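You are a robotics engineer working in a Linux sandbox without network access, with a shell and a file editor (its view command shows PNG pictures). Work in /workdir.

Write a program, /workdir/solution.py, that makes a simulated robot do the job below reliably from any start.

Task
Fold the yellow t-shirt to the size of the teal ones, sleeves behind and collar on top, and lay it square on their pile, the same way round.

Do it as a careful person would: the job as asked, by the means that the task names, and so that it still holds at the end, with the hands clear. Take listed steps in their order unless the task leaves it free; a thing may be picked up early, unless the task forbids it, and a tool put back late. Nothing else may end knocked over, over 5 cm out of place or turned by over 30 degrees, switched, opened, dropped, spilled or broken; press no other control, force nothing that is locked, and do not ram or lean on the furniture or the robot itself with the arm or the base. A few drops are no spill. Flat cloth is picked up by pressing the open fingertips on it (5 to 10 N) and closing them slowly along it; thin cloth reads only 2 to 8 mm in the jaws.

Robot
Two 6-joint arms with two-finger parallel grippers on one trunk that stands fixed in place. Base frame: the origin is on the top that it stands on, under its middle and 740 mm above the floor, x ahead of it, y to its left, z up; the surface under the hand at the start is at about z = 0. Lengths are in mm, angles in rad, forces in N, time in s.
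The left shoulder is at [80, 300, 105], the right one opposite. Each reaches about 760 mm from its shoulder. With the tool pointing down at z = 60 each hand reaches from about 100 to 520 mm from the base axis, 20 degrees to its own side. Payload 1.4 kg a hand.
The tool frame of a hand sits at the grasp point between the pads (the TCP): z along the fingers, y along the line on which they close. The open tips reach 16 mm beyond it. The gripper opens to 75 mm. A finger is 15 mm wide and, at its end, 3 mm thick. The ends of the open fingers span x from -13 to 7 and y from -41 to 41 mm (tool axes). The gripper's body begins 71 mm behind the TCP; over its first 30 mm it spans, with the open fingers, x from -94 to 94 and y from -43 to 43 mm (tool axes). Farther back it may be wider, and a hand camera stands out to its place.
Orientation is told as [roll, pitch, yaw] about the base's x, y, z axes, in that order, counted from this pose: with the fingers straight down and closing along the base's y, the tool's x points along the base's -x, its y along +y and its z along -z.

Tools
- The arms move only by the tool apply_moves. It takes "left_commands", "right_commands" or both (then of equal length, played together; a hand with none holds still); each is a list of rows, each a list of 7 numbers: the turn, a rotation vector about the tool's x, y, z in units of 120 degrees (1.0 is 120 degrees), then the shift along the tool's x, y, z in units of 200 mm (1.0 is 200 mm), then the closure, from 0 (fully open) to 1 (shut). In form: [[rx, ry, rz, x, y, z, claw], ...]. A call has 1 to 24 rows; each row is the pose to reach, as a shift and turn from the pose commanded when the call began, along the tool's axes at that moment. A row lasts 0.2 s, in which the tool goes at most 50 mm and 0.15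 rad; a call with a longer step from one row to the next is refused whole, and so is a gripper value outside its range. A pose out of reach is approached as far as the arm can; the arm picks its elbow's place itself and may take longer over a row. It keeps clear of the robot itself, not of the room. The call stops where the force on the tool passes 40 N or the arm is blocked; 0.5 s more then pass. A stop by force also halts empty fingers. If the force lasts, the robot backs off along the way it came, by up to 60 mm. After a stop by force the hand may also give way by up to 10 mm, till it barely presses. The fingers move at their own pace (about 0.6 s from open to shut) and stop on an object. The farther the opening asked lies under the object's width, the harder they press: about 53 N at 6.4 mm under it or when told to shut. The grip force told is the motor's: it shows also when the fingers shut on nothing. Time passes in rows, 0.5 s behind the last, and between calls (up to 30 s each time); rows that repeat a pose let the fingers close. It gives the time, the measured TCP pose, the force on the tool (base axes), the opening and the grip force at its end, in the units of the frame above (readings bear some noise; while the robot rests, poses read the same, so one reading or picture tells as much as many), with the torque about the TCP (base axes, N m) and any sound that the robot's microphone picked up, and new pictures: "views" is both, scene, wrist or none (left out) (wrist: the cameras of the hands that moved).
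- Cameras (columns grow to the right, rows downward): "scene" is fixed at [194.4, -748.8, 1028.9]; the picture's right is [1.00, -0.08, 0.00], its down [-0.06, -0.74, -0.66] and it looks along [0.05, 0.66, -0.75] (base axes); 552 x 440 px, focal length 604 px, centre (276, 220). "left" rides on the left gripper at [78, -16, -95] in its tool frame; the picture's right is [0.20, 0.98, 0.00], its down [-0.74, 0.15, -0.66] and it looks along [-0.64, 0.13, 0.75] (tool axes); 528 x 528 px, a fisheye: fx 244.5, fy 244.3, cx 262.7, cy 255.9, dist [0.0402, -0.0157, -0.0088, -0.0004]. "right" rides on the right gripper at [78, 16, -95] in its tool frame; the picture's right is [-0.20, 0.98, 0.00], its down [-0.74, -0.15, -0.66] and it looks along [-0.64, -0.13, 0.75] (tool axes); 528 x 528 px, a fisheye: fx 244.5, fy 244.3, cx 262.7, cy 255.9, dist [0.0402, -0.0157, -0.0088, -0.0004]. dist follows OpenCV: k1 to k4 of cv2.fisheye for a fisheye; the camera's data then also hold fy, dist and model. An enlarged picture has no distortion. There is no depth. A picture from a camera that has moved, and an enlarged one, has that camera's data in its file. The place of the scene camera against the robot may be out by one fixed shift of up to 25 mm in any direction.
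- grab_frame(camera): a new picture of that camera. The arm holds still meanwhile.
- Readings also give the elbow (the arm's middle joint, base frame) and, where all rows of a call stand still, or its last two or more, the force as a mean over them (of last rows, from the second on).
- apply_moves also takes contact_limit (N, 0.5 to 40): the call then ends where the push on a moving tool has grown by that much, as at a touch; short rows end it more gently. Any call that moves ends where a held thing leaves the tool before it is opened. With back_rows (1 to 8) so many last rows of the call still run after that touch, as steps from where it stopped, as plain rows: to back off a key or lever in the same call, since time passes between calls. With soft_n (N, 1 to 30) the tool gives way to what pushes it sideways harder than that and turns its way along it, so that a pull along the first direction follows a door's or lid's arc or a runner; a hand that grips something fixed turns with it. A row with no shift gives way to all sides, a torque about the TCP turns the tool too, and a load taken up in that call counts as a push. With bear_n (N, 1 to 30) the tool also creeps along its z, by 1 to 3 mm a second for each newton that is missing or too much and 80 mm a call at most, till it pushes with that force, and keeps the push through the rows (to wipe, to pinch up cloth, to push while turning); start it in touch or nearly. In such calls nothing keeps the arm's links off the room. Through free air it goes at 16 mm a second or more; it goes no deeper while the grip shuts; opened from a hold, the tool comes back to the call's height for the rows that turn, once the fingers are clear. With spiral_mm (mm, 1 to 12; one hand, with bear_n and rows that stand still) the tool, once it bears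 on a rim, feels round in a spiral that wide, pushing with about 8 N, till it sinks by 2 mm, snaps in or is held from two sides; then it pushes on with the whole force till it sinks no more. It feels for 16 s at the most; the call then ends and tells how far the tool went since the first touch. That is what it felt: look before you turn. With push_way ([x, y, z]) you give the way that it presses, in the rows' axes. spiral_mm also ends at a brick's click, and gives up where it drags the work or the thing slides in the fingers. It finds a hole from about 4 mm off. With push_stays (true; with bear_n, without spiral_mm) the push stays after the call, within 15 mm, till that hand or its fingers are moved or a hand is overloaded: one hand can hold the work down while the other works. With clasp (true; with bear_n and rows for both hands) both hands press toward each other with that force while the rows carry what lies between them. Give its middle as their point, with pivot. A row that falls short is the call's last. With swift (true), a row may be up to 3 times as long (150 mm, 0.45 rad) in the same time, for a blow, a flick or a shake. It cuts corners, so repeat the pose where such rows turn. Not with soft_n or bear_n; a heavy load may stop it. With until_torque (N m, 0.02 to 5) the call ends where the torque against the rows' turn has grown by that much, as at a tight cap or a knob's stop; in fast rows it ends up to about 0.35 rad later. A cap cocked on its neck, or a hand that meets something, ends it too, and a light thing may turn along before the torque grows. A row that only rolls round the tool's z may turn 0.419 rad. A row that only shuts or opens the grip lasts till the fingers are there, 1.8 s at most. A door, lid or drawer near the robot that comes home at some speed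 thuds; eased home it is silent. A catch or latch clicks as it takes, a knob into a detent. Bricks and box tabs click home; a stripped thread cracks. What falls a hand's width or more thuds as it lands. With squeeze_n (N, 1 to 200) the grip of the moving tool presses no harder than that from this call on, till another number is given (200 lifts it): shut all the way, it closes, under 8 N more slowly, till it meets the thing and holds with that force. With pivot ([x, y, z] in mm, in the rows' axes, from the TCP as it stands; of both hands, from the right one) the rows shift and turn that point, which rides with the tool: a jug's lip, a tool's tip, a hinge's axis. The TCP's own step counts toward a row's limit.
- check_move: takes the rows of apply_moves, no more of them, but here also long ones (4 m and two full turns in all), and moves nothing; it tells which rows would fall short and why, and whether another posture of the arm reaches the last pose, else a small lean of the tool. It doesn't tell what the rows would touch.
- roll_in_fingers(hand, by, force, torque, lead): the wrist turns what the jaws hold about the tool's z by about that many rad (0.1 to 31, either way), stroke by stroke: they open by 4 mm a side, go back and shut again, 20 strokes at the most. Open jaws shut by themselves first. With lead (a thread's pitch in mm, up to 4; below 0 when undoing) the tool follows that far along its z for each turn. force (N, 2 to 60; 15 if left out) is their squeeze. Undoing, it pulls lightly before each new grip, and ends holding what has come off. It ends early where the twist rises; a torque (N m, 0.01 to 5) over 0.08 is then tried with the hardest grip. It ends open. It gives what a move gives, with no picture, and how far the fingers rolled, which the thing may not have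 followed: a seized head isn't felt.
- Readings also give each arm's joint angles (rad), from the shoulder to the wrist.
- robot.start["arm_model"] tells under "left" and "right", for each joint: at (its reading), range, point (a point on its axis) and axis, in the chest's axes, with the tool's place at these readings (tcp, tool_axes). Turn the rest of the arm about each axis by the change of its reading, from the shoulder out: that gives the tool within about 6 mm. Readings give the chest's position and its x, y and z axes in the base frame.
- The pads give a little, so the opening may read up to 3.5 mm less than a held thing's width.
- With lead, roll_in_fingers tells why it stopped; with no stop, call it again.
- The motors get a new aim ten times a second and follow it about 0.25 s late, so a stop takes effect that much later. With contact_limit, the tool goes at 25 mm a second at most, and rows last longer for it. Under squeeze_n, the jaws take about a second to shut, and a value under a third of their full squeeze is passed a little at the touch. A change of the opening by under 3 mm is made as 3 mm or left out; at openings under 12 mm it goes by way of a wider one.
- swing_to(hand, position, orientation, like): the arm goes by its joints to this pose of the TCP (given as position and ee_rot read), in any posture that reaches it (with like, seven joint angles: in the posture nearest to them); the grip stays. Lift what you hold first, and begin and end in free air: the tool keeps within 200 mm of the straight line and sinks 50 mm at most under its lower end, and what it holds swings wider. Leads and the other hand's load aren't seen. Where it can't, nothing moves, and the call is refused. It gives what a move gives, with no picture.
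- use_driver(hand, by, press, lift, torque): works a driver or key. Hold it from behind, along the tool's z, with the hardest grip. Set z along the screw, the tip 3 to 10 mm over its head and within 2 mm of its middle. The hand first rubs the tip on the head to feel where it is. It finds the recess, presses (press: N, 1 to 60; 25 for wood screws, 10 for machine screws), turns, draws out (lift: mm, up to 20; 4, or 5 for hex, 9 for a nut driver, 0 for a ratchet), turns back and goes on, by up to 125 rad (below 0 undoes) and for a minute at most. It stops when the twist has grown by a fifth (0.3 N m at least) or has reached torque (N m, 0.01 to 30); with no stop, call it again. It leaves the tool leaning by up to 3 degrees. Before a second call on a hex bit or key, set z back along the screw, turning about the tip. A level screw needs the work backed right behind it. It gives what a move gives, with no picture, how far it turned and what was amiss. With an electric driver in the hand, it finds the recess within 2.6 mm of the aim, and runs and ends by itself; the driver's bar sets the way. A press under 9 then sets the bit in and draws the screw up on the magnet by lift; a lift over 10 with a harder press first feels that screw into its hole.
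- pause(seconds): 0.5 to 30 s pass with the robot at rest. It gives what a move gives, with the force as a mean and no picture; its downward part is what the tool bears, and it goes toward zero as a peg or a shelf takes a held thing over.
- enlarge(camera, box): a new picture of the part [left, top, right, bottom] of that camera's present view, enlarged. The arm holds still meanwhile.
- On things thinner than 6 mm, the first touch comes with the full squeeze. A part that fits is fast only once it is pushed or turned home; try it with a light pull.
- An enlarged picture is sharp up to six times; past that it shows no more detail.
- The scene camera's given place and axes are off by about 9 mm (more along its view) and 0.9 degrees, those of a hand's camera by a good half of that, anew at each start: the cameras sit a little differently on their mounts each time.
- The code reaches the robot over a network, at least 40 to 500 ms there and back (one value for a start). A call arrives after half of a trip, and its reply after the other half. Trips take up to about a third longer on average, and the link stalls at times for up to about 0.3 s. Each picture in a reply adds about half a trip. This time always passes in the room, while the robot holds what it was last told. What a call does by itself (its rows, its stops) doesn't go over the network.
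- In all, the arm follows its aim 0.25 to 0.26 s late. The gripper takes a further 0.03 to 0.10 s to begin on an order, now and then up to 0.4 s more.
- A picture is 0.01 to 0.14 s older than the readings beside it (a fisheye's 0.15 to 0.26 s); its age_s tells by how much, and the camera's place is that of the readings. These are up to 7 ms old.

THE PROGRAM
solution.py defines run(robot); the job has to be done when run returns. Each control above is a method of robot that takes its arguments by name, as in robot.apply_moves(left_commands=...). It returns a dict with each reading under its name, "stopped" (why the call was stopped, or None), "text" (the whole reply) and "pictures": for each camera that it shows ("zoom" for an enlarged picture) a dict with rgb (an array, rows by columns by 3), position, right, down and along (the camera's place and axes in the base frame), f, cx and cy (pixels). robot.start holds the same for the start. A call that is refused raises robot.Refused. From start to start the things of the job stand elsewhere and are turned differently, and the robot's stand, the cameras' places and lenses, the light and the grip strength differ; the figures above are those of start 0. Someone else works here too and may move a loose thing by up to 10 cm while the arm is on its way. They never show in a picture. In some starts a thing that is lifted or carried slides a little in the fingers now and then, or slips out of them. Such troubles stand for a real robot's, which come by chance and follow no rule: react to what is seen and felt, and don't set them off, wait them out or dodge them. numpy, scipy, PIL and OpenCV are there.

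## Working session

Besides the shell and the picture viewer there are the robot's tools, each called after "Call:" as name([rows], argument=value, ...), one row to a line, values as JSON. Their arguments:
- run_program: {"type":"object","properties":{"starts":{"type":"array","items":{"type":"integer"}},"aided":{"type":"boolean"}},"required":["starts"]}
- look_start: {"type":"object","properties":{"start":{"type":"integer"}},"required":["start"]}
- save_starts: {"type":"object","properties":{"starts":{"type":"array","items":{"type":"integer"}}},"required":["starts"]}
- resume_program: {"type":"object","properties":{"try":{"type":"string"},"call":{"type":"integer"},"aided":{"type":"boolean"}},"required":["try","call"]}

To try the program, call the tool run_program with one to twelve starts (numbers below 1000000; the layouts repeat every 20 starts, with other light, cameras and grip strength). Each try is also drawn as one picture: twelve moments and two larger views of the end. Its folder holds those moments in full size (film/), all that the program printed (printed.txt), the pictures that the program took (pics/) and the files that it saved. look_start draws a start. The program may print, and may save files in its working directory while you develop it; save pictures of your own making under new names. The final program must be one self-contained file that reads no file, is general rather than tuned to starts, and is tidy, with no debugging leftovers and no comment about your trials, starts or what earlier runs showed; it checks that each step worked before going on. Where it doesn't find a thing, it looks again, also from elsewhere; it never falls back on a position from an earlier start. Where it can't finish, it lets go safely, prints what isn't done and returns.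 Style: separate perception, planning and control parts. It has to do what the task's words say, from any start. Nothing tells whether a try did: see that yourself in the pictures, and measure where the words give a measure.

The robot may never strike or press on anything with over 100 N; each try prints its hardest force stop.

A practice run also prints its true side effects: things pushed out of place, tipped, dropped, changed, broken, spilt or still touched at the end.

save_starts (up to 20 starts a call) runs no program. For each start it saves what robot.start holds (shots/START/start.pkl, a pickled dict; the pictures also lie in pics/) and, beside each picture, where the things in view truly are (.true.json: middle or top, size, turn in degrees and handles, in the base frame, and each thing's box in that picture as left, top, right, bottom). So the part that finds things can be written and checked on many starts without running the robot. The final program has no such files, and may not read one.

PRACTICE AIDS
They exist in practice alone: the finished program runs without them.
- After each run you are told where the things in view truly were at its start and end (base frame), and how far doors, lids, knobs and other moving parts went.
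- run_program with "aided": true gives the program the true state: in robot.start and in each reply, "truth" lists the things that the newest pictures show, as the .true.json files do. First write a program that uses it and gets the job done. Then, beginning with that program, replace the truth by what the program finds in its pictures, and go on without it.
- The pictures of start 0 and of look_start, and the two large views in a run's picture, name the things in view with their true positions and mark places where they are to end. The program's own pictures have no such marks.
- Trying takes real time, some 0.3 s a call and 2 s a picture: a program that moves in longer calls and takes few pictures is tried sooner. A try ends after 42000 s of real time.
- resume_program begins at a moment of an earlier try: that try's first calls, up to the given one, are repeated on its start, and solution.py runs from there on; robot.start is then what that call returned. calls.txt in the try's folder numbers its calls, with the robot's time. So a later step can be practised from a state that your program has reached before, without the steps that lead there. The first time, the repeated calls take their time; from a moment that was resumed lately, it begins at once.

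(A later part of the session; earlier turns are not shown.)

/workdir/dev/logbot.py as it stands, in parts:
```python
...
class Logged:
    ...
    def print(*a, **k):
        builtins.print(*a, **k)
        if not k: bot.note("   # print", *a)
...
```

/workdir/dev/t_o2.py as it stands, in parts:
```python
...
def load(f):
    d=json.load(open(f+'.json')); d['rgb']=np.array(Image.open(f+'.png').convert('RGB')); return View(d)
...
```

```bash
cd /workdir; cat src/b_calib.py; cat dev/mk.sh dev/logbot.py dev/e7.py dev/e4.py
```

```text
# --------------------------------------------------------------------------------------
# Perception: cameras and their calibration
# --------------------------------------------------------------------------------------

SHUT_HAND_OUTLINE = [[(265, 222), (175, 345), (112, 378), (115, 450), (160, 480), (160, 528), (325, 528),
                      (330, 480), (405, 450), (405, 410), (355, 400), (345, 345)]]
OPEN_HAND_OUTLINE = [[(188, 208), (40, 335), (100, 420), (165, 415), (195, 212)],
                     [(335, 232), (310, 400), (410, 430), (450, 390), (435, 340)],
                     [(95, 390), (450, 385), (410, 470), (325, 490), (325, 528), (160, 528), (110, 460)]]


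class View:
    """One picture of a hand's fisheye camera, with the camera's pose."""

    def __init__(self, reply, hand, kinematics):
        picture = reply["pictures"][hand]
        self.hand, self.kinematics = hand, kinematics
        self.rgb = np.ascontiguousarray(picture["rgb"])
        self.grey = cv2.GaussianBlur(self.rgb.astype(np.float32).mean(2), (0, 0), 0.7)
        self.focal = np.array([picture["f"], picture["fy"]])
        self.centre = np.array([picture["cx"], picture["cy"]])
        self.distortion = np.r_[np.asarray(picture["dist"])[::-1], 1.0]
        self.opening = reply[hand + "_gripper_width"]
        self.hidden = self._hidden()
        self.position = np.array(picture["position"], float)
        self.axes = Rotation.from_matrix(np.array([picture[k] for k in ("right", "down", "along")]).T).as_matrix()
        self.q = np.array(reply[hand + "_joint angles"])[JOINTS]
        self.sag = kinematics.sag(self.q)
        tcp, tool = kinematics.nominal.forward(self.q)
        self.mount = tool.T @ (self.position - tcp), tool.T @ self.axes

    def _hidden(self):
        """Pixels behind the camera's own hand or outside the lens's circle."""
        rows, cols = self.grey.shape
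        mask = np.zeros((rows, cols), np.uint8)
        for outline in SHUT_HAND_OUTLINE if self.opening < 10 else OPEN_HAND_OUTLINE:
            cv2.fillPoly(mask, [np.array(outline)], 1)
        mask = cv2.dilate(mask if self.hand == LEFT else mask[:, ::-1].copy(), np.ones((29, 29)))
        v, u = np.mgrid[:rows, :cols]
        mask[np.hypot(u - self.centre[0], v - self.centre[1]) > 1.08 * self.focal[0]] = 1
        mask[:3] = mask[-3:] = mask[:, :3] = mask[:, -3:] = 1
        return mask

    def correct(self, mount_error):
        """Sets the camera's pose from the amended arm model and the shift and turn of its mount."""
        self.tcp, self.tool = self.kinematics.forward(self.q + self.kinematics.offset + self.sag)
        self.position = self.tcp + self.tool @ (self.mount[0] + mount_error[:3])
        self.axes = self.tool @ self.mount[1] @ turned(mount_error[3:])

    def project(self, points, axes=None):
        v = (np.asarray(points, float) - self.position) @ (self.axes if axes is None else axes)
        r = np.hypot(v[..., 0], v[..., 1]) + 1e-9
        theta = np.minimum(np.arctan2(r, v[..., 2]), 1.4)
        return v[..., :2] * (theta * np.polyval(self.distortion, theta ** 2) / r)[..., None] * self.focal + self.centre

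    def rays(self, pixels):
        m = (np.asarray(pixels, float) - self.centre) / self.focal
        bent = theta = np.linalg.norm(m, axis=-1, keepdims=True) + 1e-9
        for _ in range(5):
            theta = bent / np.polyval(self.distortion, theta ** 2)
        return np.concatenate([m * np.sin(theta) / bent, np.cos(theta)], -1) @ self.axes.T

    def on_plane(self, pixels, z):
        rays = self.rays(pixels)
        return self.position + rays * ((z - self.position[2]) / rays[..., 2:])


def sample(image, pixels, order=1):
    return map_coordinates(image, [pixels[..., 1], pixels[..., 0]], order=order, mode="nearest")


def softened(gaps, scale):
    """Residuals whose squares grow only linearly beyond the scale, so that outliers count less."""
    return gaps / (1 + (gaps / scale) ** 2) ** 0.25


class Calibration:
    """Finds each arm's errors and its camera's mount from the arms' foot plates,
    the straightness of the table's front edge and the hand's own fingertips."""

    # For each arm: joint offsets, the foot's shift and tilt, the camera mount's shift and turn.
    USUAL = np.r_[np.radians([0.0, 2.35, -1.28, -0.95, 0.0, 0.0]), 4.0, 0.0, 1.0, 0.0, -0.017, np.zeros(6)]
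    SPREAD = np.r_[np.radians([0.6, 0.6, 0.5, 2.5, 1.5, 1.8]), 10.0, 2.0, 2.0, 0.004, 0.008,
                   5.0, 4.0, 5.0, 0.007, 0.007, 0.007]
    WOBBLE = np.array([0.5, 0.5, 0.5, 0.0015, 0.0015, 0.0015])  # of a camera's pose from one posture to the next
    PIXEL_NOISE = 0.25
    PLATE = (35.0, 100.0)  # half the depth and half the width of a foot plate
    TIP_CORNER = (3.7, 2.6, 16.0)  # a fingertip's visible corner: tool x, y beyond the jaw's face, z

    def __init__(self, kinematics):
        self.kinematics = kinematics
        self.table_edge = None  # x at y = 0, and slant
        self.edges, self.tips = {}, []
        self._adopt({hand: self.USUAL for hand in HANDS})
        deep, wide = self.PLATE
        marks = []
        for arm, s in itertools.product(kinematics.values(), (1, -1)):
            x, y = arm.nominal.base
            marks += [(x + deep, y + s * k, 1, 0) for k in np.linspace(46, wide - 12, 6)]
            marks += [(x - deep, y + s * k, -1, 0) for k in np.linspace(62, wide - 12, 3)]
            marks += [(x + k, y + s * wide, 0, s) for k in np.linspace(11 - deep, deep - 11, 7)]
        self.plate_marks = np.array(marks)

    def _adopt(self, errors):
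        self.errors = errors
        for hand in HANDS:
            self.kinematics[hand].amend(errors[hand][:11])

    def _place(self, view):
        view.correct(self.errors[view.hand][11:])

    def _marks(self, edge):
        """Points on the landmarks' edges, the way to their brighter side, and which are the plates'."""
        y = np.arange(-660.0, 661.0, 40.0)
        marks = np.vstack([self.plate_marks, np.c_[edge[0] + edge[1] * y, y, -np.ones_like(y), 0 * y]])
        zero = np.zeros(len(marks))
        return np.c_[marks[:, :2], zero], np.c_[marks[:, 2:], zero], np.arange(len(marks)) < len(self.plate_marks)

    @staticmethod
    def _normals(view, points, bright, axes):
        pixels = view.project(points, axes)
        normals = unit(across(view.project(points + np.cross(bright, UP), axes) - pixels))
        towards = np.sum(normals * (view.project(points + bright, axes) - pixels), -1, keepdims=True)
        return pixels, normals * np.sign(towards)

    def _search(self, view, span):
        """The camera's axes, turned by up to span, under which the landmarks best meet the picture's edges."""
        blurred = cv2.GaussianBlur(view.grey, (0, 0), 2.0)
        slope = np.dstack([cv2.Sobel(blurred, cv2.CV_32F, 1, 0), cv2.Sobel(blurred, cv2.CV_32F, 0, 1)])
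        slope[view.hidden > 0] = 0

        def scores(edge, plates, candidates):
            points, bright, is_plate = self._marks(edge)
            points, bright = points[is_plate == plates], bright[is_plate == plates]
            normals = self._normals(view, points, bright, view.axes)[1]
            pixels = np.clip(view.project(points, candidates).round().astype(int), 0, len(slope) - 1)
            return np.clip((slope[pixels[..., 1], pixels[..., 0]] * normals).sum(-1), -20, 70).sum(-1)

        steps = np.arange(-span, span + 1e-6, 0.014)
        candidates = turned(np.array(list(itertools.product(steps, repeat=3)))) @ view.axes
        known = self.table_edge is not None
        edges = [self.table_edge] if known else [np.array([x, 0.0]) for x in np.arange(350.0, 760.0, 6.0)]
        on_plates = scores(edges[0], True, candidates)
        best = np.argsort(-on_plates)[:len(candidates) if known else 300]
        total = np.array([on_plates[best] + scores(edge, False, candidates[best]) for edge in edges])
        i, j = np.unravel_index(total.argmax(), total.shape)
        self.table_edge = edges[i]
        return candidates[best[j]]

    def _measure(self, view, axes, span):
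        """For each landmark in sight: its index, the pixel of the edge found near it and that edge's normal."""
        points, bright, _ = self._marks(self.table_edge)
        pixels, normals = self._normals(view, points, bright, axes)
        steps = np.arange(-span - 1.0, span + 1.01, 0.5)
        lines = pixels[:, None] + steps[:, None] * normals[:, None]
        profile = sample(view.grey, lines)
        rise = profile[:, 4:] - profile[:, :-4]
        peak, row = rise.argmax(1), np.arange(len(points))
        inner = np.clip(peak, 1, rise.shape[1] - 2)
        a, b, c = (rise[row, inner + k] for k in (-1, 0, 1))
        shift = steps[2:-2][inner] + 0.25 * (a - c) / np.minimum(a - 2 * b + c, -1e-6)
        good = (peak == inner) & (b > 14) & ~sample(view.hidden, lines, 0).any(1)
        good &= np.linalg.norm(points - view.position, axis=1) < 950
        return row[good], (pixels + shift[:, None] * normals)[good], normals[good]

    def _tip_corners(self, view):
        x, beyond, z = self.TIP_CORNER
        return view.tcp + np.array([[x, s * (view.opening / 2 + beyond), z] for s in (1, -1)]) @ view.tool.T

    def add_fingertips(self, view):
        """Uses the open fingertips, where they stand out dark against the table."""
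        self._place(view)
        brightness = cv2.GaussianBlur(view.rgb.max(2).astype(np.float32), (0, 0), 0.7)
        for k, pixel in enumerate(view.project(self._tip_corners(view))):
            u, v = pixel.astype(int) - 24
            window = brightness[v:v + 68, u:u + 49]
            dark, light = np.percentile(window, [2, 60])
            labels = cv2.connectedComponents((window < (dark + light) / 2).astype(np.uint8))[1]
            rows, cols = np.nonzero((labels == np.bincount(labels[-1], labels[-1] > 0).argmax()) & (labels > 0))
            if light - dark > 40 and len(rows) and rows.min() > 1:
                self.tips.append((view, k, np.array([u + cols[rows <= rows.min() + 2].mean(), v + rows.min()])))

    @staticmethod
    def _gaps(view, points, found):
        index, pixels, normals = found
        return np.sum((view.project(points[index]) - pixels) * normals, 1)

    def _align(self, view, spans, freedom):
        """Moves the camera alone till the landmarks fit.

        Returns the edges that fit then, and weights for their gaps that allow for the camera's wobble."""
        points, position, axes = self._marks(self.table_edge)[0], view.position, view.axes

        def gaps(x):
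            move = x * self.WOBBLE
            view.position, view.axes = position + move[:3], turned(move[3:]) @ axes
            return self._gaps(view, points, found)

        def residuals(x):
            return np.r_[x / freedom, softened(gaps(x), max(span / 4, 1))]

        x = np.zeros(6)
        for span in spans:
            found = self._measure(view, view.axes, span)
            x = least_squares(residuals, x, max_nfev=6).x
            misfit = gaps(x)
        found = [part[np.abs(misfit) < 0.7] for part in found]
        wobble = np.array([gaps(x + e) for e in np.eye(6)]) - gaps(x)
        noise = wobble.T @ wobble + self.PIXEL_NOISE ** 2 * np.eye(wobble.shape[1])
        return found, np.linalg.inv(np.linalg.cholesky(noise))

    def _solve(self):
        scale = np.r_[self.SPREAD, self.SPREAD, 100.0, 0.002]
        prior = np.r_[self.USUAL, self.USUAL, self.table_edge[0], 0.0]

        def residuals(x):
            values = prior + x * scale
            self._adopt(dict(zip(HANDS, values[:-2].reshape(2, -1))))
            self.table_edge = values[-2:]
            points = self._marks(self.table_edge)[0]
            for view in {*self.edges, *(tip[0] for tip in self.tips)}:
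                self._place(view)
            gaps = [weights @ self._gaps(view, points, found) for view, (found, weights) in self.edges.items()]
            gaps += [view.project(self._tip_corners(view)[k]) - pixel for view, k, pixel in self.tips]
            return np.r_[x, softened(np.concatenate(gaps), 2.0)]

        start = (np.r_[self.errors[LEFT], self.errors[RIGHT], self.table_edge] - prior) / scale
        residuals(least_squares(residuals, start, max_nfev=5).x)

    def solve(self, wide_views, other_views):
        """Returns the share of the views that agree with the solution. The wide views need no good first guess."""
        for k, view in enumerate(wide_views):
            self._place(view)
            found = self._measure(view, self._search(view, 0.14 if k < 2 else 0.098), 5)
            self.edges[view] = found, np.eye(len(found[0]))
            self._solve()
        for view in wide_views + other_views:
            fits = []
            for search in (False, True):
                self._place(view)
                if search:
                    view.axes = self._search(view, 0.056)
                fits.append(self._align(view, (12, 8, 5, 3), 30))
            self.edges[view] = max(fits, key=lambda fit: len(fit[1]))
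        self._solve()
        for view in self.edges:
            self.edges[view] = self._align(view, (5, 3), 10)
        self._solve()
        points = self._marks(self.table_edge)[0]
        return np.mean([len(found[0]) > 10 and np.median(np.abs(self._gaps(view, points, found))) < 1.2
                        for view, (found, _) in self.edges.items()])

    def view(self, reply, hand):
        """A calibrated view, trimmed on the landmarks that it shows."""
        view = View(reply, hand, self.kinematics[hand])
        self._place(view)
        self._align(view, (4, 3), 0.5)
        return view

#!/bin/sh
cd /workdir; python3 dev/build.py solution.py a_geom.py b_calib.py c_percept.py e_motion.py f_plan.py g_control.py h_skills.py i_job.py "$@"

import os, re, time, pickle, traceback
np.set_printoptions(precision=2, suppress=True, linewidth=200)


class Logged:
    """Development wrapper: logs every call and keeps the replies."""
    def __init__(self, robot):
        self.robot, self.start, self.Refused = robot, robot.start, robot.Refused
        self.file = open("log.txt", "w"); self.n = 0; self.t0 = time.time(); self.truth = None
        self.keep(robot.start)
    def note(self, *a):
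        print(*a, file=self.file, flush=True)
    def keep(self, r):
        if r.get("truth"):
            t = r["truth"]; t = t["things"] if isinstance(t, dict) else t
            self.truth = {**(self.truth or {})}
            for th in t:
                key = th["name"] if "teal" not in th["name"] else "teal%d" % (th["centre"][2] > 30)
                self.truth[key] = th
                if key.startswith("yellow"): self.note("      shirt", {k: v for k, v in th.items() if k not in ("name", "box", "corners")})
        if r.get("pictures"):
            pickle.dump(dict(r), open("r%03d.pkl" % self.n, "wb"))
    def __getattr__(self, name):
        def call(**k):
            t = time.time(); r = getattr(self.robot, name)(**k); self.n += 1
            rows = len(k.get("left_commands") or k.get("right_commands") or [])
            s = f"{self.n} {name} rows {rows} t={r.get('time')} real {time.time()-t:.0f}/{time.time()-self.t0:.0f} "
            if "left_position" in r:
                for h in HANDS: s += f"| {h[0]} {r[h+'_position']} F{r[h+'_contact_force']} w{r[h+'_gripper_width']} g{r[h+'_grip_force']} "
            extra = [l for l in r["text"].split("\n") if not l.startswith(("left_", "right_", "chest", "time", "left joints", "right joints", "truth"))]
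            self.note(s, "STOP " + r["stopped"] if r.get("stopped") else "", " | ".join(extra)[:300])
            self.keep(r)
            return r
        return call


def start_number():
    return int(re.search(r"start(\d+)", os.getcwd()).group(1))


plain_run = run


def run(robot):
    global print
    import builtins
    bot = Logged(robot)
    def print(*a, **k):
        builtins.print(*a, **k)
        if not k: bot.note("   # print", *a)
    globals().update(VARIANTS.get(start_number(), {})); bot.note("   # variant", VARIANTS.get(start_number()))
    def wrap_method(cls, name, before=None, after=None):
        old = getattr(cls, name)
        def new(self, *a, **k):
            if before: before(self, *a, **k)
            r = old(self, *a, **k)
            if after: after(self, r, *a, **k)
            return r
        setattr(cls, name, new)
    def state(A, *_, **k):
        aims, K = A.aims(), A.kinematics
        bot.note("   # at", *[f"{h[0]} tip {A.tip(h).round()} err {(A.tip(h) - K[h].tip(aims[h])).round()} w {A.width(h)}" for h in HANDS])
    def step(J, r, top):
        move, course = r
        K, st = J.skills.kinematics, move.stations
        bot.note("   # step", move.kind, f"cost {course.cost:.1f} gap {course.gap:.0f}", *[f"{h[0]} {st[0].end(h).round()} swerve {wrap(2 * (yaw_and_lean(K[h].forward(course.paths[h][0])[1])[0] - st[0].heading)) / 2:.2f}" for h in HANDS])
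    def seen(J, top):
        bot.note("   # overview", bot.n, "area", round(top.shirt.area), f"print {top.print_share:.2f}", *([flat_of(top, J.last.axis)] if J.last and J.last.kind == FLATTEN else [half_of(top, J.last.axis)] if J.last and J.last.kind == HALVE else []))
    wrap_method(Arms, "send", after=state)
    wrap_method(Job, "plan", after=step)
    wrap_method(Job, "find_shirt", after=seen)
    wrap_method(Job, "find_pile", after=lambda J, r: bot.note("   # pile", J.pile))
    wrap_method(Skills, "calibrate", after=lambda S, r: (bot.note("   # agree", r, S.calibration.table_edge), pickle.dump((S.calibration.errors, S.calibration.table_edge), open("calibration.pkl", "wb"))))
    old_faults = faults_of
    def faults(top, pile):
        bot.note("   # final", bot.n, old_faults(top, pile)); return old_faults(top, pile)
    globals()["faults_of"] = faults
    experiment(bot, wrap_method)
    try:
        plain_run(bot)
        bot.grab_frame(camera="scene")
    except Exception:
        print(traceback.format_exc()[-900:])
    print("sim", bot.n, "calls, real", round(time.time() - bot.t0))


VARIANTS = {
    14: dict(STACK_SKEW=8.0), 15: dict(STACK_SKEW=8.0, STACK_ROWS=6), 16: dict(STACK_OPENING=50.0), 17: dict(STACK_ROWS=6),
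    18: dict(STACK_OPENING=50.0, STACK_SKEW=8.0), 19: dict(STACK_INSETS=(12.0, 14.0)), 20: dict(STACK_SLACK=10.0),
    21: dict(STACK_FORCE=11.0), 22: dict(STACK_TILT=0.0), 23: dict(STACK_STROKE=20.0)}


def experiment(bot, wrap_method):
    Job.ROUNDS, Job.ROUNDS_TO_REFOLD = 9, 5

def experiment(bot, n):
    rng = np.random.default_rng(n)
    A = Arms(bot); K = A.kinematics
    def random_pose(h, lo, hi):
        while True:
            p = rng.uniform(lo, hi); p[1] *= 1 if h == LEFT else -1
            az = K[h].azimuth(p)
            q, s = K[h].reach(p, attitude(az + rng.uniform(-1.9, 1.9), rng.uniform(-0.1, 0.8) * direction(az) + rng.normal(0, 0.15, 2)))
            if s == 0: return q
    out = []
    for k in range(6):
        still, mover = HANDS if k % 2 else HANDS[::-1]
        A.travel({h: PARK for h in HANDS}, openings={h: float(rng.choice([0, 45])) for h in HANDS}); A.wait(1); A.send()
        qs = PARK
        if k < 5:
            qs = random_pose(still, [130, -200, 110], [460, 150, 330])
            A.travel({still: qs}); A.wait(2); A.send()
        for t in range(45):
            for _ in range(3000):
                goal = random_pose(mover, [120, -220, 0], [500, 260, 350]) if k < 5 else random_pose(mover, [-20, -30, 0], [200, 420, 400])
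                if k == 5 or clearance(K, {still: qs, mover: goal}) < -30: break
            else: break
            line = np.linspace(PARK, goal, 60)
            gaps = np.array([clearance(K, {still: qs, mover: q}) for q in line])
            a, b = (np.argmax(gaps < 110), np.argmax(gaps < -30)) if k < 5 else (12, 59)
            qq = np.linspace(line[a], line[b], 24)
            try: r = bot.robot.check_move(**{mover + "_commands": [A._command(mover, np.r_[q, A.rows[mover][-1][6]]) for q in qq]}); text = r["text"]
            except bot.Refused as e: text = "refused " + str(e)
            out.append(dict(still=still, qs=qs, read=A.readings(still), qq=qq, text=text, open={h: A.width(h) for h in HANDS}, body=k == 5))
        pickle.dump(out, open("probe.pkl", "wb"))
```

```bash
cd /workdir; cat dev/fake.py dev/f7.py dev/rv.py dev/t_all.py dev/t_col4.py dev/t_fin.py dev/t_hf.py; ls dev; ls runs | tr '\n' ' '; df -h /workdir | tail -1
```

```text
# dry run: checks row limits, reach and the paths' clearance without the simulator
import sys,pickle,os,math,json,numpy as np
sys.path.insert(0,'/workdir'); import solution as S
from scipy.spatial.transform import Rotation as Rot
class Fake:
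    class Refused(Exception): pass
    def __init__(s,n):
        s.start=pickle.load(open(f'/workdir/shots/{n}/start.pkl','rb'))
        s.r=dict(s.start); s.t=0; s.n=n
        s.P={h:(np.array(s.r[h+'_position']),S.from_rpy(s.r[h+'_ee_rot'])) for h in S.HANDS}
        s.K={h:S.Kinematics(s.start['arm_model'][h],np.array([0,0,105.])) for h in s.P}; s.claw={h:0 for h in s.P}
        s.T={h:S.Kinematics(s.start['arm_model'][h],np.array([0,0,105.])) for h in s.P}
        for k in s.T.values(): k.amend(S.Calibration.USUAL[:11])
    def rep(s):
        for h,(p,R) in s.P.items():
            s.r[h+'_position']=p.round(1).tolist(); s.r[h+'_ee_rot']=S.to_rpy(R).round(3).tolist()
            s.r[h+'_joint angles']=np.insert(s.K[h].inverse(p,R),2,0).tolist(); s.r[h+'_gripper_width']=max(3,75*(1-s.claw[h]))
        s.r['time']=round(s.t,1); s.r['text']=s.text; s.r['stopped']=None; s.r['truth']=None; s.r['pictures']={}; s.text=''
        return dict(s.r)
    text=''
    def swing_to(s,hand,position,orientation,**k):
        s.P[hand]=(np.array(position),S.from_rpy(orientation)); s.t+=1; return s.rep()
    def apply_moves(s,left_commands=None,right_commands=None,swift=False,**k):
        C={'left':left_commands,'right':right_commands}; n=len(left_commands or right_commands); P0=dict(s.P); assert n<=24
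        dm=1e9; zm=1e9; st=0; zb=1e9; pole=1e9; pile=1e9; json.dumps(C)
        for i in range(n):
            B={}
            for h,c in C.items():
                r=np.array(c[i]); p=P0[h][0]+P0[h][1]@r[3:6]*200; R=P0[h][1]@Rot.from_rotvec(r[:3]*2*math.pi/3).as_matrix()
                f=3 if swift else 1
                assert np.linalg.norm(p-s.P[h][0])<=50*f and Rot.from_matrix(R.T@s.P[h][1]).magnitude()<=.15*f,(h,i,np.linalg.norm(p-s.P[h][0]),Rot.from_matrix(R.T@s.P[h][1]).magnitude())
                s.P[h]=(p,R); s.claw[h]=r[6]
                q=s.K[h].inverse(p,R); lim=s.K[h].limits; st=max(st,(lim[:,0]-q).max(),(q-lim[:,1]).max())
                q=s.T[h].true_angles(q); zm=min(zm,s.T[h].tip(q)[2]); B[h]=b=S.hull(s.T[h],q); pole=min(pole,S.gap_to_trunk(s.T[h],b))
                on=(b[:,1]<-60)&(b[:,1]>-310)&(b[:,0]>170)&(b[:,0]<470); pile=min([pile,*(b[on,2]-S.BALL_RADII[on]-51)])
            dm=min(dm,S.gap_between(*B.values()))
            if os.environ.get('V') and min(S.gap_to_trunk(s.T[h],B[h]) for h in B)<22: print('row',i,'t',round(s.t),[(round(S.gap_to_trunk(s.T[h],B[h])),s.P[h][0].round()) for h in B])
        s.text=f'@@ gap {dm:.0f} pole {pole:.0f} tipz {zm:.0f} pile {min(pile,999):.0f} limit {st:.2f}'
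        s.t+=0.2*n+0.8; return s.rep()
    def __getattr__(s,n): return lambda **k: s.rep()
if __name__=='__main__':
    n=int(sys.argv[1]); os.makedirs(f'/tmp/fake_start{n}',exist_ok=True); os.chdir(f'/tmp/fake_start{n}')
    exec(open('/workdir/dev/'+sys.argv[2]).read())
    F=Fake(n); S.run(F)
    import re
    for l in open('log.txt'):
        print(re.sub(r'real \S+ |F\[.*?\] w\S+ g\S+|apply_moves','',l.rstrip())[:200])
import importlib, types
sys.path.insert(0,'/workdir/dev')
from t_st import load, stages, TopView as RealTop
R,K,C=load('009_start3'); st=stages('009_start3')
T=lambda k,hands=S.HANDS,**o:RealTop([C.view(R[k],h) for h in hands],**o)
tops={k:T(v,z=0 if k=='heap' else 3,strict=k=='heap') for k,v in st.items()}
pile=T(13,['right'],z=48); final=T(46,['right'],z=65)
S.Calibration.add_fingertips=lambda *a:None
def solve(s,*a): s.table_edge=np.array([510.,0]); return 1
S.Calibration.solve=solve; S.View=lambda *a:None; S.Calibration.view=lambda *a:None
R6,_,C6=load('009_start6'); bad=RealTop([C6.view(R6[stages('009_start6')['half']],h) for h in S.HANDS],z=3)
seq=[tops[k] for k in ('heap','spread','turn','flatten')]+([bad] if n%2 else [tops['half']])+[tops[k] for k in ('spread','turn','flatten','half')]
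class Hov: change_since=lambda *a:0
state={'hover':False}
old=S.Skills.hover
def hover(*a): state['hover']=True; return old(*a)
S.Skills.hover=hover
def TV(views,z=0,strict=False):
    if state['hover']: state['hover']=False; return Hov()
    return pile if z==48 else final if z==65 else seq.pop(0)
S.TopView=TV
if len(sys.argv)>3:
    k=int(sys.argv[3]); oldr=Fake.rep; cnt=[0]
    def rep(s):
        r=oldr(s); cnt[0]+=1
        if cnt[0]==k: r['stopped']='test stop'
        return r
    Fake.rep=rep
"""helpers to load a run's views"""
import pickle,glob,sys,os
exec(''.join(open('/workdir/src/'+f).read() for f in('a_geom.py','b_calib.py','c_percept.py','e_motion.py','f_plan.py')))
from PIL import Image, ImageDraw
np.set_printoptions(precision=2,suppress=True,linewidth=220)
def load(run):
    d='/workdir/runs/'+run
    R={int(f[-7:-4]):pickle.load(open(f,'rb')) for f in sorted(glob.glob(d+'/r???.pkl'))}
    st=R[0]; K={h:Kinematics(st['arm_model'][h],np.array(st['chest position'])) for h in HANDS}
    C=Calibration(K)
    for f in ('/cal2.pkl','/calibration.pkl'):
        if os.path.exists(d+f):
            e,edge=pickle.load(open(d+f,'rb'))
            if len(e[LEFT])==17: C._adopt(e); C.table_edge=edge; break
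    return R,K,C
def ortho(v,x0=20,x1=560,y0=-130,y1=500,res=1.5,z=0):
    X,Y=np.meshgrid(np.arange(x1,x0,-res),np.arange(y1,y0,-res),indexing='ij')
    uv=v.project(np.dstack([X,Y,0*X+z])).astype(np.float32)
    return cv2.remap(v.rgb,uv[...,0],uv[...,1],cv2.INTER_CUBIC)
def overviews(R):
    return [k for k,r in R.items() if 'left_joint angles' in r and 'left' in r['pictures'] and 'right' in r['pictures'] and r['right_position'][2]>440 and r['left_position'][2]>490 and abs(r['left_joint angles'][0]+.25)<.1 and r['right_joint angles'][0]>.7]
def sheet(ims,cols,out='/tmp/v.png',labels=None):
    h=max(i.shape[0] for i in ims); w=max(i.shape[1] for i in ims)
    M=np.zeros((h*((len(ims)+cols-1)//cols),w*cols,3),np.uint8)
    for k,i in enumerate(ims):
        i=np.ascontiguousarray(i)
        if labels: cv2.putText(i,str(labels[k]),(4,14),cv2.FONT_HERSHEY_SIMPLEX,0.45,(255,0,255),1)
        M[k//cols*h:k//cols*h+i.shape[0],k%cols*w:k%cols*w+i.shape[1]]=i
    Image.fromarray(M).save(out)
def show(T,box=(20,560,-130,500),zoom=1,lines=(),dots=()):
    im=np.clip(T.colour*190,0,255).astype(np.uint8); im=np.ascontiguousarray(cv2.resize(im,None,fx=zoom,fy=zoom,interpolation=cv2.INTER_CUBIC))
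    px=lambda p:(((np.asarray(p)[...,:2]-T.CORNER)/T.CELL+.5)*zoom-.5)[...,::-1]
    for l in lines: cv2.polylines(im,[(px(l)*16).round().astype(np.int32)],True,(255,0,0),1,cv2.LINE_AA,4)
    for d in dots: cv2.circle(im,tuple(px(d).round().astype(int).tolist()),3,(0,0,255),-1)
    a,b=px([box[0],box[2]]).astype(int),px([box[1],box[3]]).astype(int)
    return im[max(a[1],0):b[1],max(a[0],0):b[0]][::-1,::-1]
# all overviews of runs with the pinch points chosen: python3 t_all.py run start[:first[:last]]...
from rv import *
import re
ims=[];L=[]
for a in sys.argv[2:]:
    n,*rng=a.split(':'); r=f'{sys.argv[1]}_start{n}'; R,K,C=load(r); t=open(f'/workdir/runs/{r}/log.txt').read()
    ms=list(re.finditer(r'# overview (\d+) [^\n]*\n(?:\s+# step (\w+).*? l \[(.*?)\].*? r \[(.*?)\])?',t))
    for m in ms[slice(*[int(x) if x else None for x in (rng+['',''])[:2]])]:
        k=max(j for j in R if j<=int(m.group(1))); res=1.8; im=ortho(C.view(R[k],RIGHT),x0=60,x1=570,y0=-90,y1=500,res=res).copy()
        if m.group(2):
            for g,c in zip(m.groups()[2:],((255,0,0),(0,0,255))):
                p=list(map(float,g.split())); cv2.circle(im,(round((500-p[1])/res),round((570-p[0])/res)),3,c,-1)
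        ims.append(im); L.append(f'{n} {k} > {m.group(2)}')
sheet(ims,5,labels=L)
from rv import *
import re
def pile_in(t):
    p=re.findall(r'# pile Oblong\(foot=array\(\[(.*?)\]\), axis=array\(\[(.*?)\]\), length=np.float64\((.*?)\), width=np.float64\((.*?)\)',t)[-1]
    return Oblong(np.array(eval(p[0])),unit(np.array(eval(p[1]))),float(p[2]),float(p[3]))
def courses(run):
    R,K,C=load(run); t=open(f'/workdir/runs/{run}/log.txt').read(); pile=pile_in(t); last=None
    for m in list(re.finditer(r'# overview (\d+) [^\n]*\n\s+# step (\w+)',t))[:5]:
        views=[C.view(R[max(j for j in R if j<=int(m.group(1)))],h) for h in HANDS]; top=TopView(views,3.) if last else TopView(views,0.,strict=True)
        for mv in moves_for(top,last,pile,C.table_edge[0]):
            try: c=Course(K,mv.stations,pile,mv.swerves); break
            except OutOfReach: pass
        yield K,mv,c; last=mv
if __name__=='__main__':
  for n in sys.argv[2:]:
    for K,mv,c in courses(f'{sys.argv[1]}_start{n}'):
        def G(qs):
            B={h:hull(K[h].nominal,K[h].readings_for(qs[h])) for h in HANDS}; T={h:hull(K[h],qs[h]) for h in HANDS}
            return [gap_between(*B.values()),*[gap_to_trunk(K[h].nominal,B[h]) for h in HANDS],gap_between(*T.values()),*[gap_to_trunk(K[h],T[h]) for h in HANDS]]
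        high={}
        for h,arm in K.items():
            yaw,lean=yaw_and_lean(arm.forward(c.hover[h])[1]); high[h]=sweep(arm,arm.tip(c.hover[h])+np.linspace(0,90,6)[:,None]*UP,np.full(6,yaw),np.tile(lean,(6,1)))[0][-1]
        hv=np.min([G({h:high[h]*(1-a)+a*c.hover[h] for h in HANDS}) for a in np.linspace(0,1,6)],0)
        pr=G({h:c.paths[h][0]+K[h].give(c.paths[h][0],-8*UP) for h in HANDS})
        P=np.array([G({h:c.paths[h][i] for h in HANDS}) for i in range(len(c.table))])
        print(n,mv.kind,'nominal(arms,l,r) true(arms,l,r): hover',hv.round(),'press',np.round(pr),'path',P.min(0).round())
        if n=='12' and mv.kind=='stack': print(P[c.marks[6]:,0].round())
# final views with the pile's outline: python3 t_fin.py run starts...   (n:k picks the k-th final)
from rv import *
import re
def packet(top,pile):
    offsets = pile.measure(top.shirt.points) - (pile.length / 2, 0.0)
    outward = np.array([[1, 0], [-1, 0], [0, 1], [0, -1]])
    reaches, facing = offsets @ outward.T, pile.measure(pile.foot + top.shirt.normals) @ outward.T
    edges = np.array([np.percentile(reach[way >= min(way.max(), 0.7)], 60) for reach, way in zip(reaches.T, facing.T)])
    c=pile.measure(top.print_middle(pile.axis))-(pile.length/2,0)
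    return f'edges(collar,fold,far,near) {(edges-np.repeat([pile.length,pile.width],2)/2).round()} out {(reaches.max(0)-edges).round()} size {edges[:2].sum():.0f}x{edges[2:].sum():.0f} box {reaches.max(0)[:2].sum():.0f}x{reaches.max(0)[2:].sum():.0f} collar {(c+(160-pile.length/2,0)).round()}'
if __name__=='__main__':
  ims=[];L=[]
  for a in sys.argv[2:]:
    n,_,j=a.partition(':'); r=f'{sys.argv[1]}_start{n}'; R,K,C=load(r); t=open(f'/workdir/runs/{r}/log.txt').read(); m=re.findall(r'# final (\d+)',t)
    if not m: continue
    k=int(m[int(j or 0)]); v=C.view(R[k],RIGHT); im=ortho(v,x0=150,x1=490,y0=-350,y1=-10,res=0.9,z=65).copy()
    p=re.findall(r'# pile Oblong\(foot=array\(\[(.*?)\]\), axis=array\(\[(.*?)\]\), length=np.float64\((.*?)\), width=np.float64\((.*?)\)',t[:t.index(f'# final {k}')])[-1]
    o=Oblong(np.array(eval(p[0])),np.array(eval(p[1])),float(p[2]),float(p[3]))
    P=np.array([o.at(a,b*o.width/2) for a,b in((0,1),(0,-1),(o.length,-1),(o.length,1))]); cv2.polylines(im,[(np.c_[-10-P[:,1],490-P[:,0]]/0.9).round().astype(np.int32)],True,(255,0,0),1)
    ims.append(im); L.append(f'{a} {k}'); top=TopView([v],65); print(a,f'pile {o.length:.0f}x{o.width:.0f}',packet(top,o),len(faults_of(top,o)))
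  sheet(ims,4,labels=L)
# halves with the stack's pinch points: python3 t_hf.py run starts
from rv import *
import re
ims=[];L=[]
for n in sys.argv[2:]:
    r=f'{sys.argv[1]}_start{n}'; R,K,C=load(r); t=open(f'/workdir/runs/{r}/log.txt').read()
    m=re.search(r'# overview (\d+) [^\n]*\n\s+# step stack.*? l \[(.*?)\].*? r \[(.*?)\]',t)
    if not m: continue
    k=int(m.group(1)); P=[np.array(list(map(float,g.split()))) for g in m.groups()[1:]]
    kh=min(j for j in R if j>k); 
    for v,box,res in((C.view(R[k],RIGHT),(150,500,-30,440),1.25),(C.view(R[kh],RIGHT),(P[1][0]-70,P[1][0]+70,P[1][1]-70,P[1][1]+70),0.5)):
        im=ortho(v,*box,res=res,z=5).copy(); px=lambda p:tuple((np.array([box[3]-p[1],box[1]-p[0]])/res).round().astype(int).tolist())
        side=across(unit(P[1]-P[0]))
        for p in P:
            for s in(1,-1): cv2.line(im,px(p+s*30*side+7*across(side)),px(p+s*30*side-7*across(side)),(0,0,255),2)
        ims.append(im); L.append(n)
ims=[np.hstack([a,b[:len(a)]]) for a,b in zip(ims[::2],ims[1::2])]
sheet(ims,2,labels=L[::2])
ba.py
build.py
cam0.py
ctl0.py
e1.py
e2.py
e3.py
e4.py
e5.py
e6.py
e7.py
f3.py
f5.py
f6.py
f7.py
fake.py
kin.py
logbot.py
mk.sh
mont.py
rv.py
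t_all.py
t_cal.py
t_cal2.py
t_cal3.py
t_cal4.py
t_cal5.py
t_cal6.py
t_cal7.py
t_cal8.py
t_cal9.py
t_col.py
t_col2.py
t_col3.py
t_col4.py
t_design.py
t_feas.py
t_fin.py
t_half.py
t_hf.py
t_kin.py
t_look.py
t_look2.py
t_look3.py
t_o.py
t_o2.py
t_ov.py
t_piles.py
t_reach.py
t_sc.py
t_st.py
t_tips.py
t_v.py
t_w.py
t_z.py
003_start0 004_start8 005_start0 005_start1 005_start10 005_start16 005_start19 005_start8 006_start0 006_start1 006_start10 006_start13 006_start15 006_start17 006_start2 006_start3 006_start4 006_start5 006_start8 006_start9 007_start0 007_start1 007_start10 007_start2 007_start3 007_start5 007_start8 007_start9 008_start0 008_start1 008_start10 008_start11 008_start2 008_start3 008_start4 008_start5 008_start6 008_start7 008_start8 008_start9 009_start0 009_start1 009_start10 009_start11 009_start2 009_start3 009_start4 009_start5 009_start6 009_start7 009_start8 009_start9 010_start12 010_start13 010_start14 010_start15 010_start16 010_start17 010_start18 010_start19 010_start20 010_start21 010_start22 010_start23 /dev/vda        252G  4.3G   77G   6% /
```

```bash
cd /workdir/dev; cp -r ../src ../src_old5; python3 t_fin.py 010 14 15 16 17 18 20 22 23; cp /tmp/v.png /tmp/v1.png; python3 t_hf.py 010 14 17 18 20 22 23; cp /tmp/v.png /tmp/v2.png; python3 - <<'E'
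import pickle,collections,re
c=collections.Counter()
for f in ['/workdir/runs/'+d+'/probe.pkl' for d in __import__('os').listdir('/workdir/runs')]:
    try: o=pickle.load(open(f,'rb'))
    except Exception: continue
    for x in o: c[re.sub(r'[\d.]+','#',x['text'])[:330]]+=1
for k,v in c.most_common(6): print(v,k)
E
grep -h "out of reach" ../runs/010_start*/log.txt | cut -c1-20,180-600 | head -5
```

```text
14 pile 212x170 edges(collar,fold,far,near) [  4.   2. -11.   1.] out [6. 1. 2. 5.] size 218x160 box 224x167 collar [1. 4.] 0
15 pile 211x169 edges(collar,fold,far,near) [  1.  -1. -14.  -5.] out [ 9.  1.  5. 13.] size 211x150 box 221x168 collar [7. 4.] 1
16 pile 213x170 edges(collar,fold,far,near) [-5. 10. -6. -8.] out [4. 5. 2. 4.] size 219x156 box 228x161 collar [-5. 10.] 1
17 pile 210x168 edges(collar,fold,far,near) [-3.  4.  2.  0.] out [2. 1. 1. 4.] size 211x171 box 214x175 collar [5. 5.] 0
18 pile 211x169 edges(collar,fold,far,near) [  0.  19. -15.  -6.] out [ 4.  2.  1. 34.] size 230x148 box 237x183 collar [-25.  18.] 3
20 pile 212x171 edges(collar,fold,far,near) [-0. -6.  6. -6.] out [14.  6.  2.  8.] size 206x171 box 225x181 collar [17. 19.] 0
22 pile 213x170 edges(collar,fold,far,near) [-19.  31.  -7.  -2.] out [11. 22.  2.  3.] size 225x160 box 258x166 collar [-9.  6.] 2
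23 pile 210x168 edges(collar,fold,far,near) [ -6.  12. -11.  -6.] out [13.  1.  2. 10.] size 217x151 box 231x164 collar [ 4. 16.] 1
470 every row is in reach
52 left hand would fall short: row #, #, #, #, #, # (row #: the arm would meet the other arm; short by # mm and # rad; no clear posture reaches the last pose from here; it does with the tool turned by [-#, #, -#] rad about the base axes)
49 left hand would fall short: row #, #, #, #, #, #, #, # (row #: the arm would meet the other arm; short by # mm and # rad; no clear posture reaches the last pose from here; it does with the tool turned by [-#, #, -#] rad about the base axes)
47 left hand would fall short: row #, #, #, #, #, #, # (row #: the arm would meet the other arm; short by # mm and # rad; no clear posture reaches the last pose from here; it does with the tool turned by [-#, #, -#] rad about the base axes)
45 right hand would fall short: row #, #, #, #, #, #, # (row #: the arm would meet the other arm; short by # mm and # rad; no clear posture reaches the last pose from here; it does with the tool turned by [#, #, #] rad about the base axes)
43 left hand would fall short: row #, #, #, #, # (row #: the arm would meet the other arm; short by # mm and # rad; no clear posture reaches the last pose from here; it does with the tool turned by [-#, #, -#] rad about the base axes)
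38 apply_moves rows each, approached as far as the arm can: row 7 (row 7: the arm would meet the other arm; short by 11.0 mm and 0.017 rad)
46 apply_moves rows  approached as far as the arm can: row 6 (row 6: joint 6 at its end (1 is at the shoulder); short by 11.0 mm and 0.052 rad)
27 apply_moves rows pproached as far as the arm can: row 10 (row 10: the arm would meet the other arm; short by 35.0 mm and 0.07 rad)
33 apply_moves rows approached as far as the arm can: row 10 (row 10: the arm would meet the other arm; short by 41.0 mm and 0.087 rad)
39 apply_moves rows roached as far as the arm can: row 10 (row 10: the arm would meet the other arm; short by 32.0 mm and 0.07 rad)
```

View /tmp/v1.png

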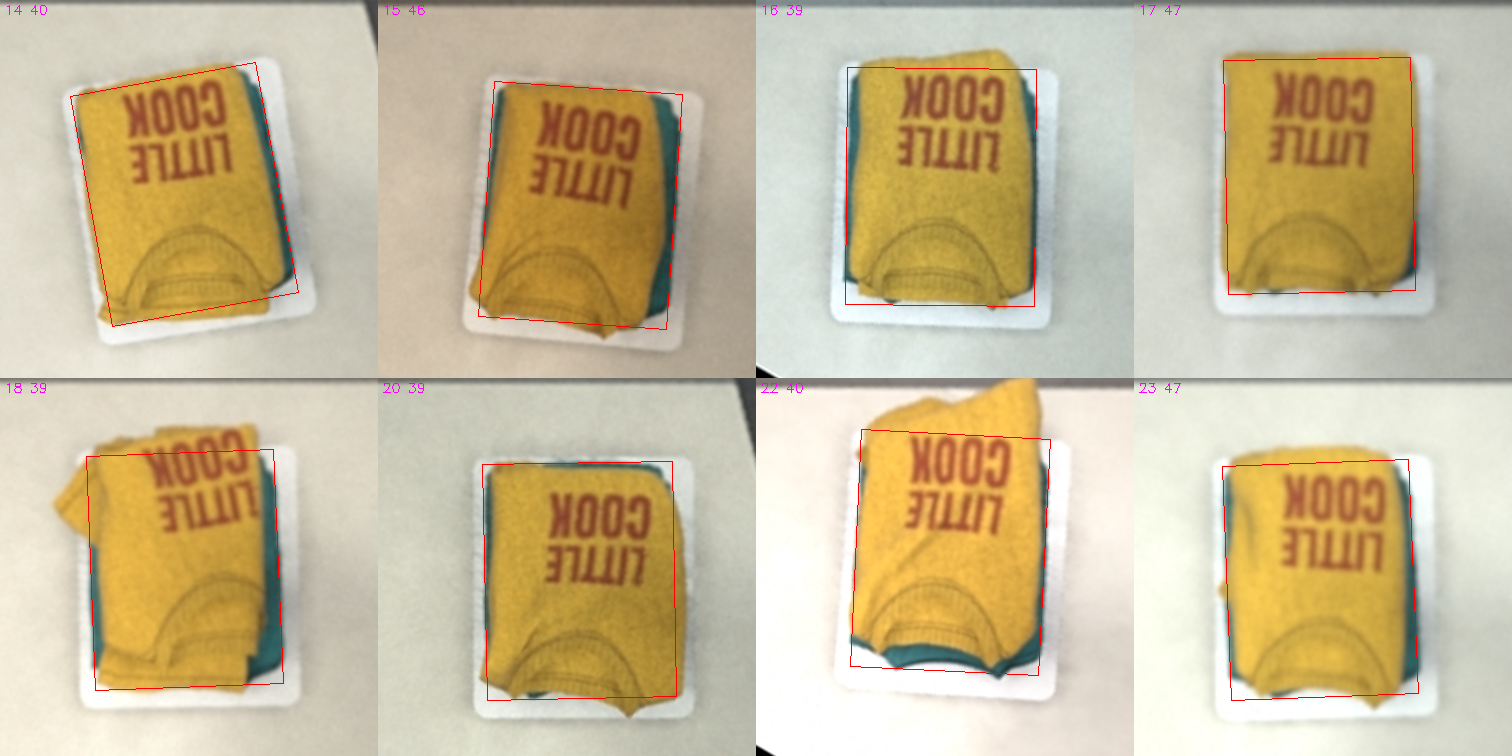

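View /tmp/v2.png

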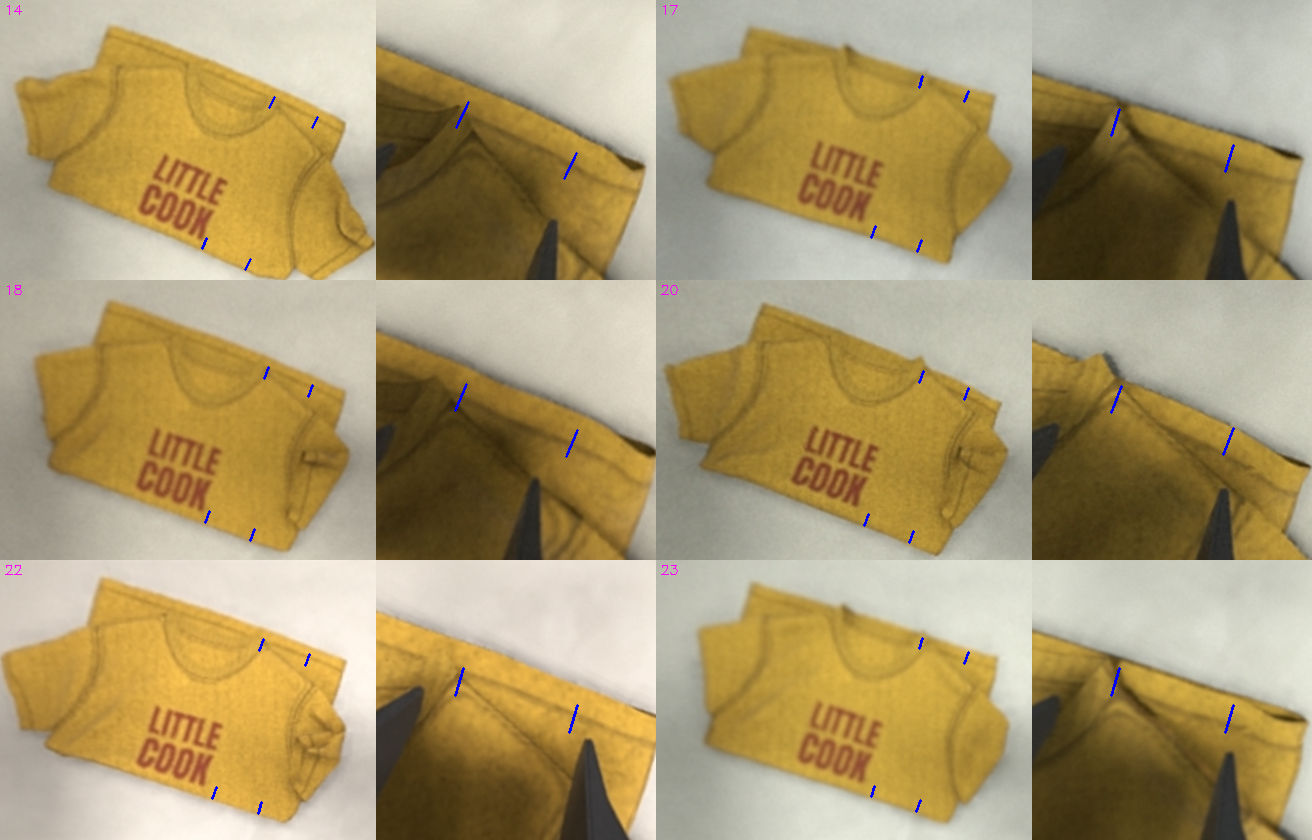

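```bash
cd /workdir/dev; python3 t_all.py 010 13:0:4 15:1:4 17:1:4 19:1:4 21:1:5 23:1:4; grep -H "out of reach" ../runs/010_start*/log.txt | sed -E 's/.*start([0-9]+).log.txt:([0-9]+).*as far as the arm can:/\1 \2/' | cut -c1-150; grep -h "# step" ../runs/010_start{13,15,19,21}/log.txt | cut -c1-120 | uniq | head -30
```

```text
12 38 row 7 (row 7: the arm would meet the other arm; short by 11.0 mm and 0.017 rad)
12 46 row 6 (row 6: joint 6 at its end (1 is at the shoulder); short by 11.0 mm and 0.052 rad)
13 27 row 10 (row 10: the arm would meet the other arm; short by 35.0 mm and 0.07 rad)
13 33 row 10 (row 10: the arm would meet the other arm; short by 41.0 mm and 0.087 rad)
13 39 row 10 (row 10: the arm would meet the other arm; short by 32.0 mm and 0.07 rad)
13 45 row 10 (row 10: the arm would meet the other arm; short by 45.0 mm and 0.087 rad)
13 51 row 10 (row 10: the arm would meet the other arm; short by 30.0 mm and 0.052 rad)
13 57 row 10 (row 10: the arm would meet the other arm; short by 44.0 mm and 0.087 rad)
13 63 row 10 (row 10: the arm would meet the other arm; short by 36.0 mm and 0.07 rad)
19 40 row 8 (row 8: the arm would meet the robot's body; short by 15.0 mm and 0.052 rad)
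   # step spread cost 0.4 gap 35 l [360. 262.] swerve 0.00 r [179. 152.] swerve -0.30
   # step turn cost 1.3 gap 35 l [465. 330.] swerve 0.00 r [451.  41.] swerve -0.30
   # step flatten cost 1.5 gap 35 l [199.  35.] swerve 0.30 r [482.   1.] swerve -0.30
   # step flatten cost 1.5 gap 35 l [198.  37.] swerve 0.30 r [482.   4.] swerve -0.30
   # step flatten cost 1.6 gap 34 l [198.  36.] swerve 0.30 r [483.   5.] swerve -0.30
   # step flatten cost 1.6 gap 34 l [198.  37.] swerve 0.30 r [482.   5.] swerve -0.30
   # step flatten cost 1.6 gap 34 l [198.  37.] swerve 0.30 r [483.   5.] swerve -0.30
   # step flatten cost 1.6 gap 34 l [198.  37.] swerve 0.30 r [482.   5.] swerve -0.30
   # step spread cost 0.3 gap 39 l [360. 263.] swerve 0.30 r [179. 152.] swerve 0.00
   # step turn cost 1.5 gap 36 l [429. 290.] swerve 0.30 r [416.  17.] swerve -0.30
   # step flatten cost 1.6 gap 36 l [194.  36.] swerve 0.60 r [472.   1.] swerve -0.30
   # step halve cost 0.2 gap 61 l [399. 316.] swerve 0.00 r [296.  30.] swerve 0.30
   # step stack cost 1.5 gap 34 l [196. 150.] swerve 0.30 r [377.  79.] swerve 0.00
   # step spread cost 0.4 gap 35 l [359. 263.] swerve 0.30 r [179. 152.] swerve 0.00
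   # step turn cost 2.1 gap 35 l [464. 322.] swerve -0.25 r [447.  39.] swerve -0.30
   # step flatten cost 2.2 gap 35 l [186.  44.] swerve 0.30 r [468. -11.] swerve -0.30
   # step halve cost 0.1 gap 73 l [387. 329.] swerve 0.00 r [304.  36.] swerve 0.00
   # step stack cost 1.3 gap 33 l [203. 139.] swerve -0.00 r [382.  82.] swerve 0.00
   # step turn cost 1.4 gap 34 l [447. 306.] swerve -0.00 r [369.  29.] swerve -0.30
   # step flatten cost 2.4 gap 34 l [192.  34.] swerve 0.30 r [475.  -0.] swerve -0.30
   # step turn cost 2.1 gap 32 l [202. 368.] swerve 0.30 r [114. 103.] swerve 0.00
   # step flatten cost 2.6 gap 34 l [194.  29.] swerve 0.30 r [476. -21.] swerve -0.30
   # step spread cost 0.3 gap 34 l [360. 262.] swerve 0.00 r [180. 152.] swerve 0.00
   # step turn cost 2.0 gap 35 l [459. 320.] swerve 0.00 r [446.  39.] swerve -0.60
   # step turn cost 0.9 gap 42 l [495. 318.] swerve 0.00 r [469.  -6.] swerve -0.30
   # step spread cost 0.1 gap 103 l [429. 295.] swerve 0.00 r [170.  34.] swerve 0.00
   # step spread cost 0.1 gap 161 l [211. 430.] swerve 0.00 r [150. -23.] swerve 0.00
   # step spread cost 0.1 gap 157 l [208. 430.] swerve 0.00 r [143. -22.] swerve 0.00
   # step spread cost 0.1 gap 160 l [197. 427.] swerve 0.00 r [142. -27.] swerve 0.00
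   # step spread cost 0.1 gap 158 l [199. 427.] swerve -0.00 r [140. -26.] swerve 0.00
```

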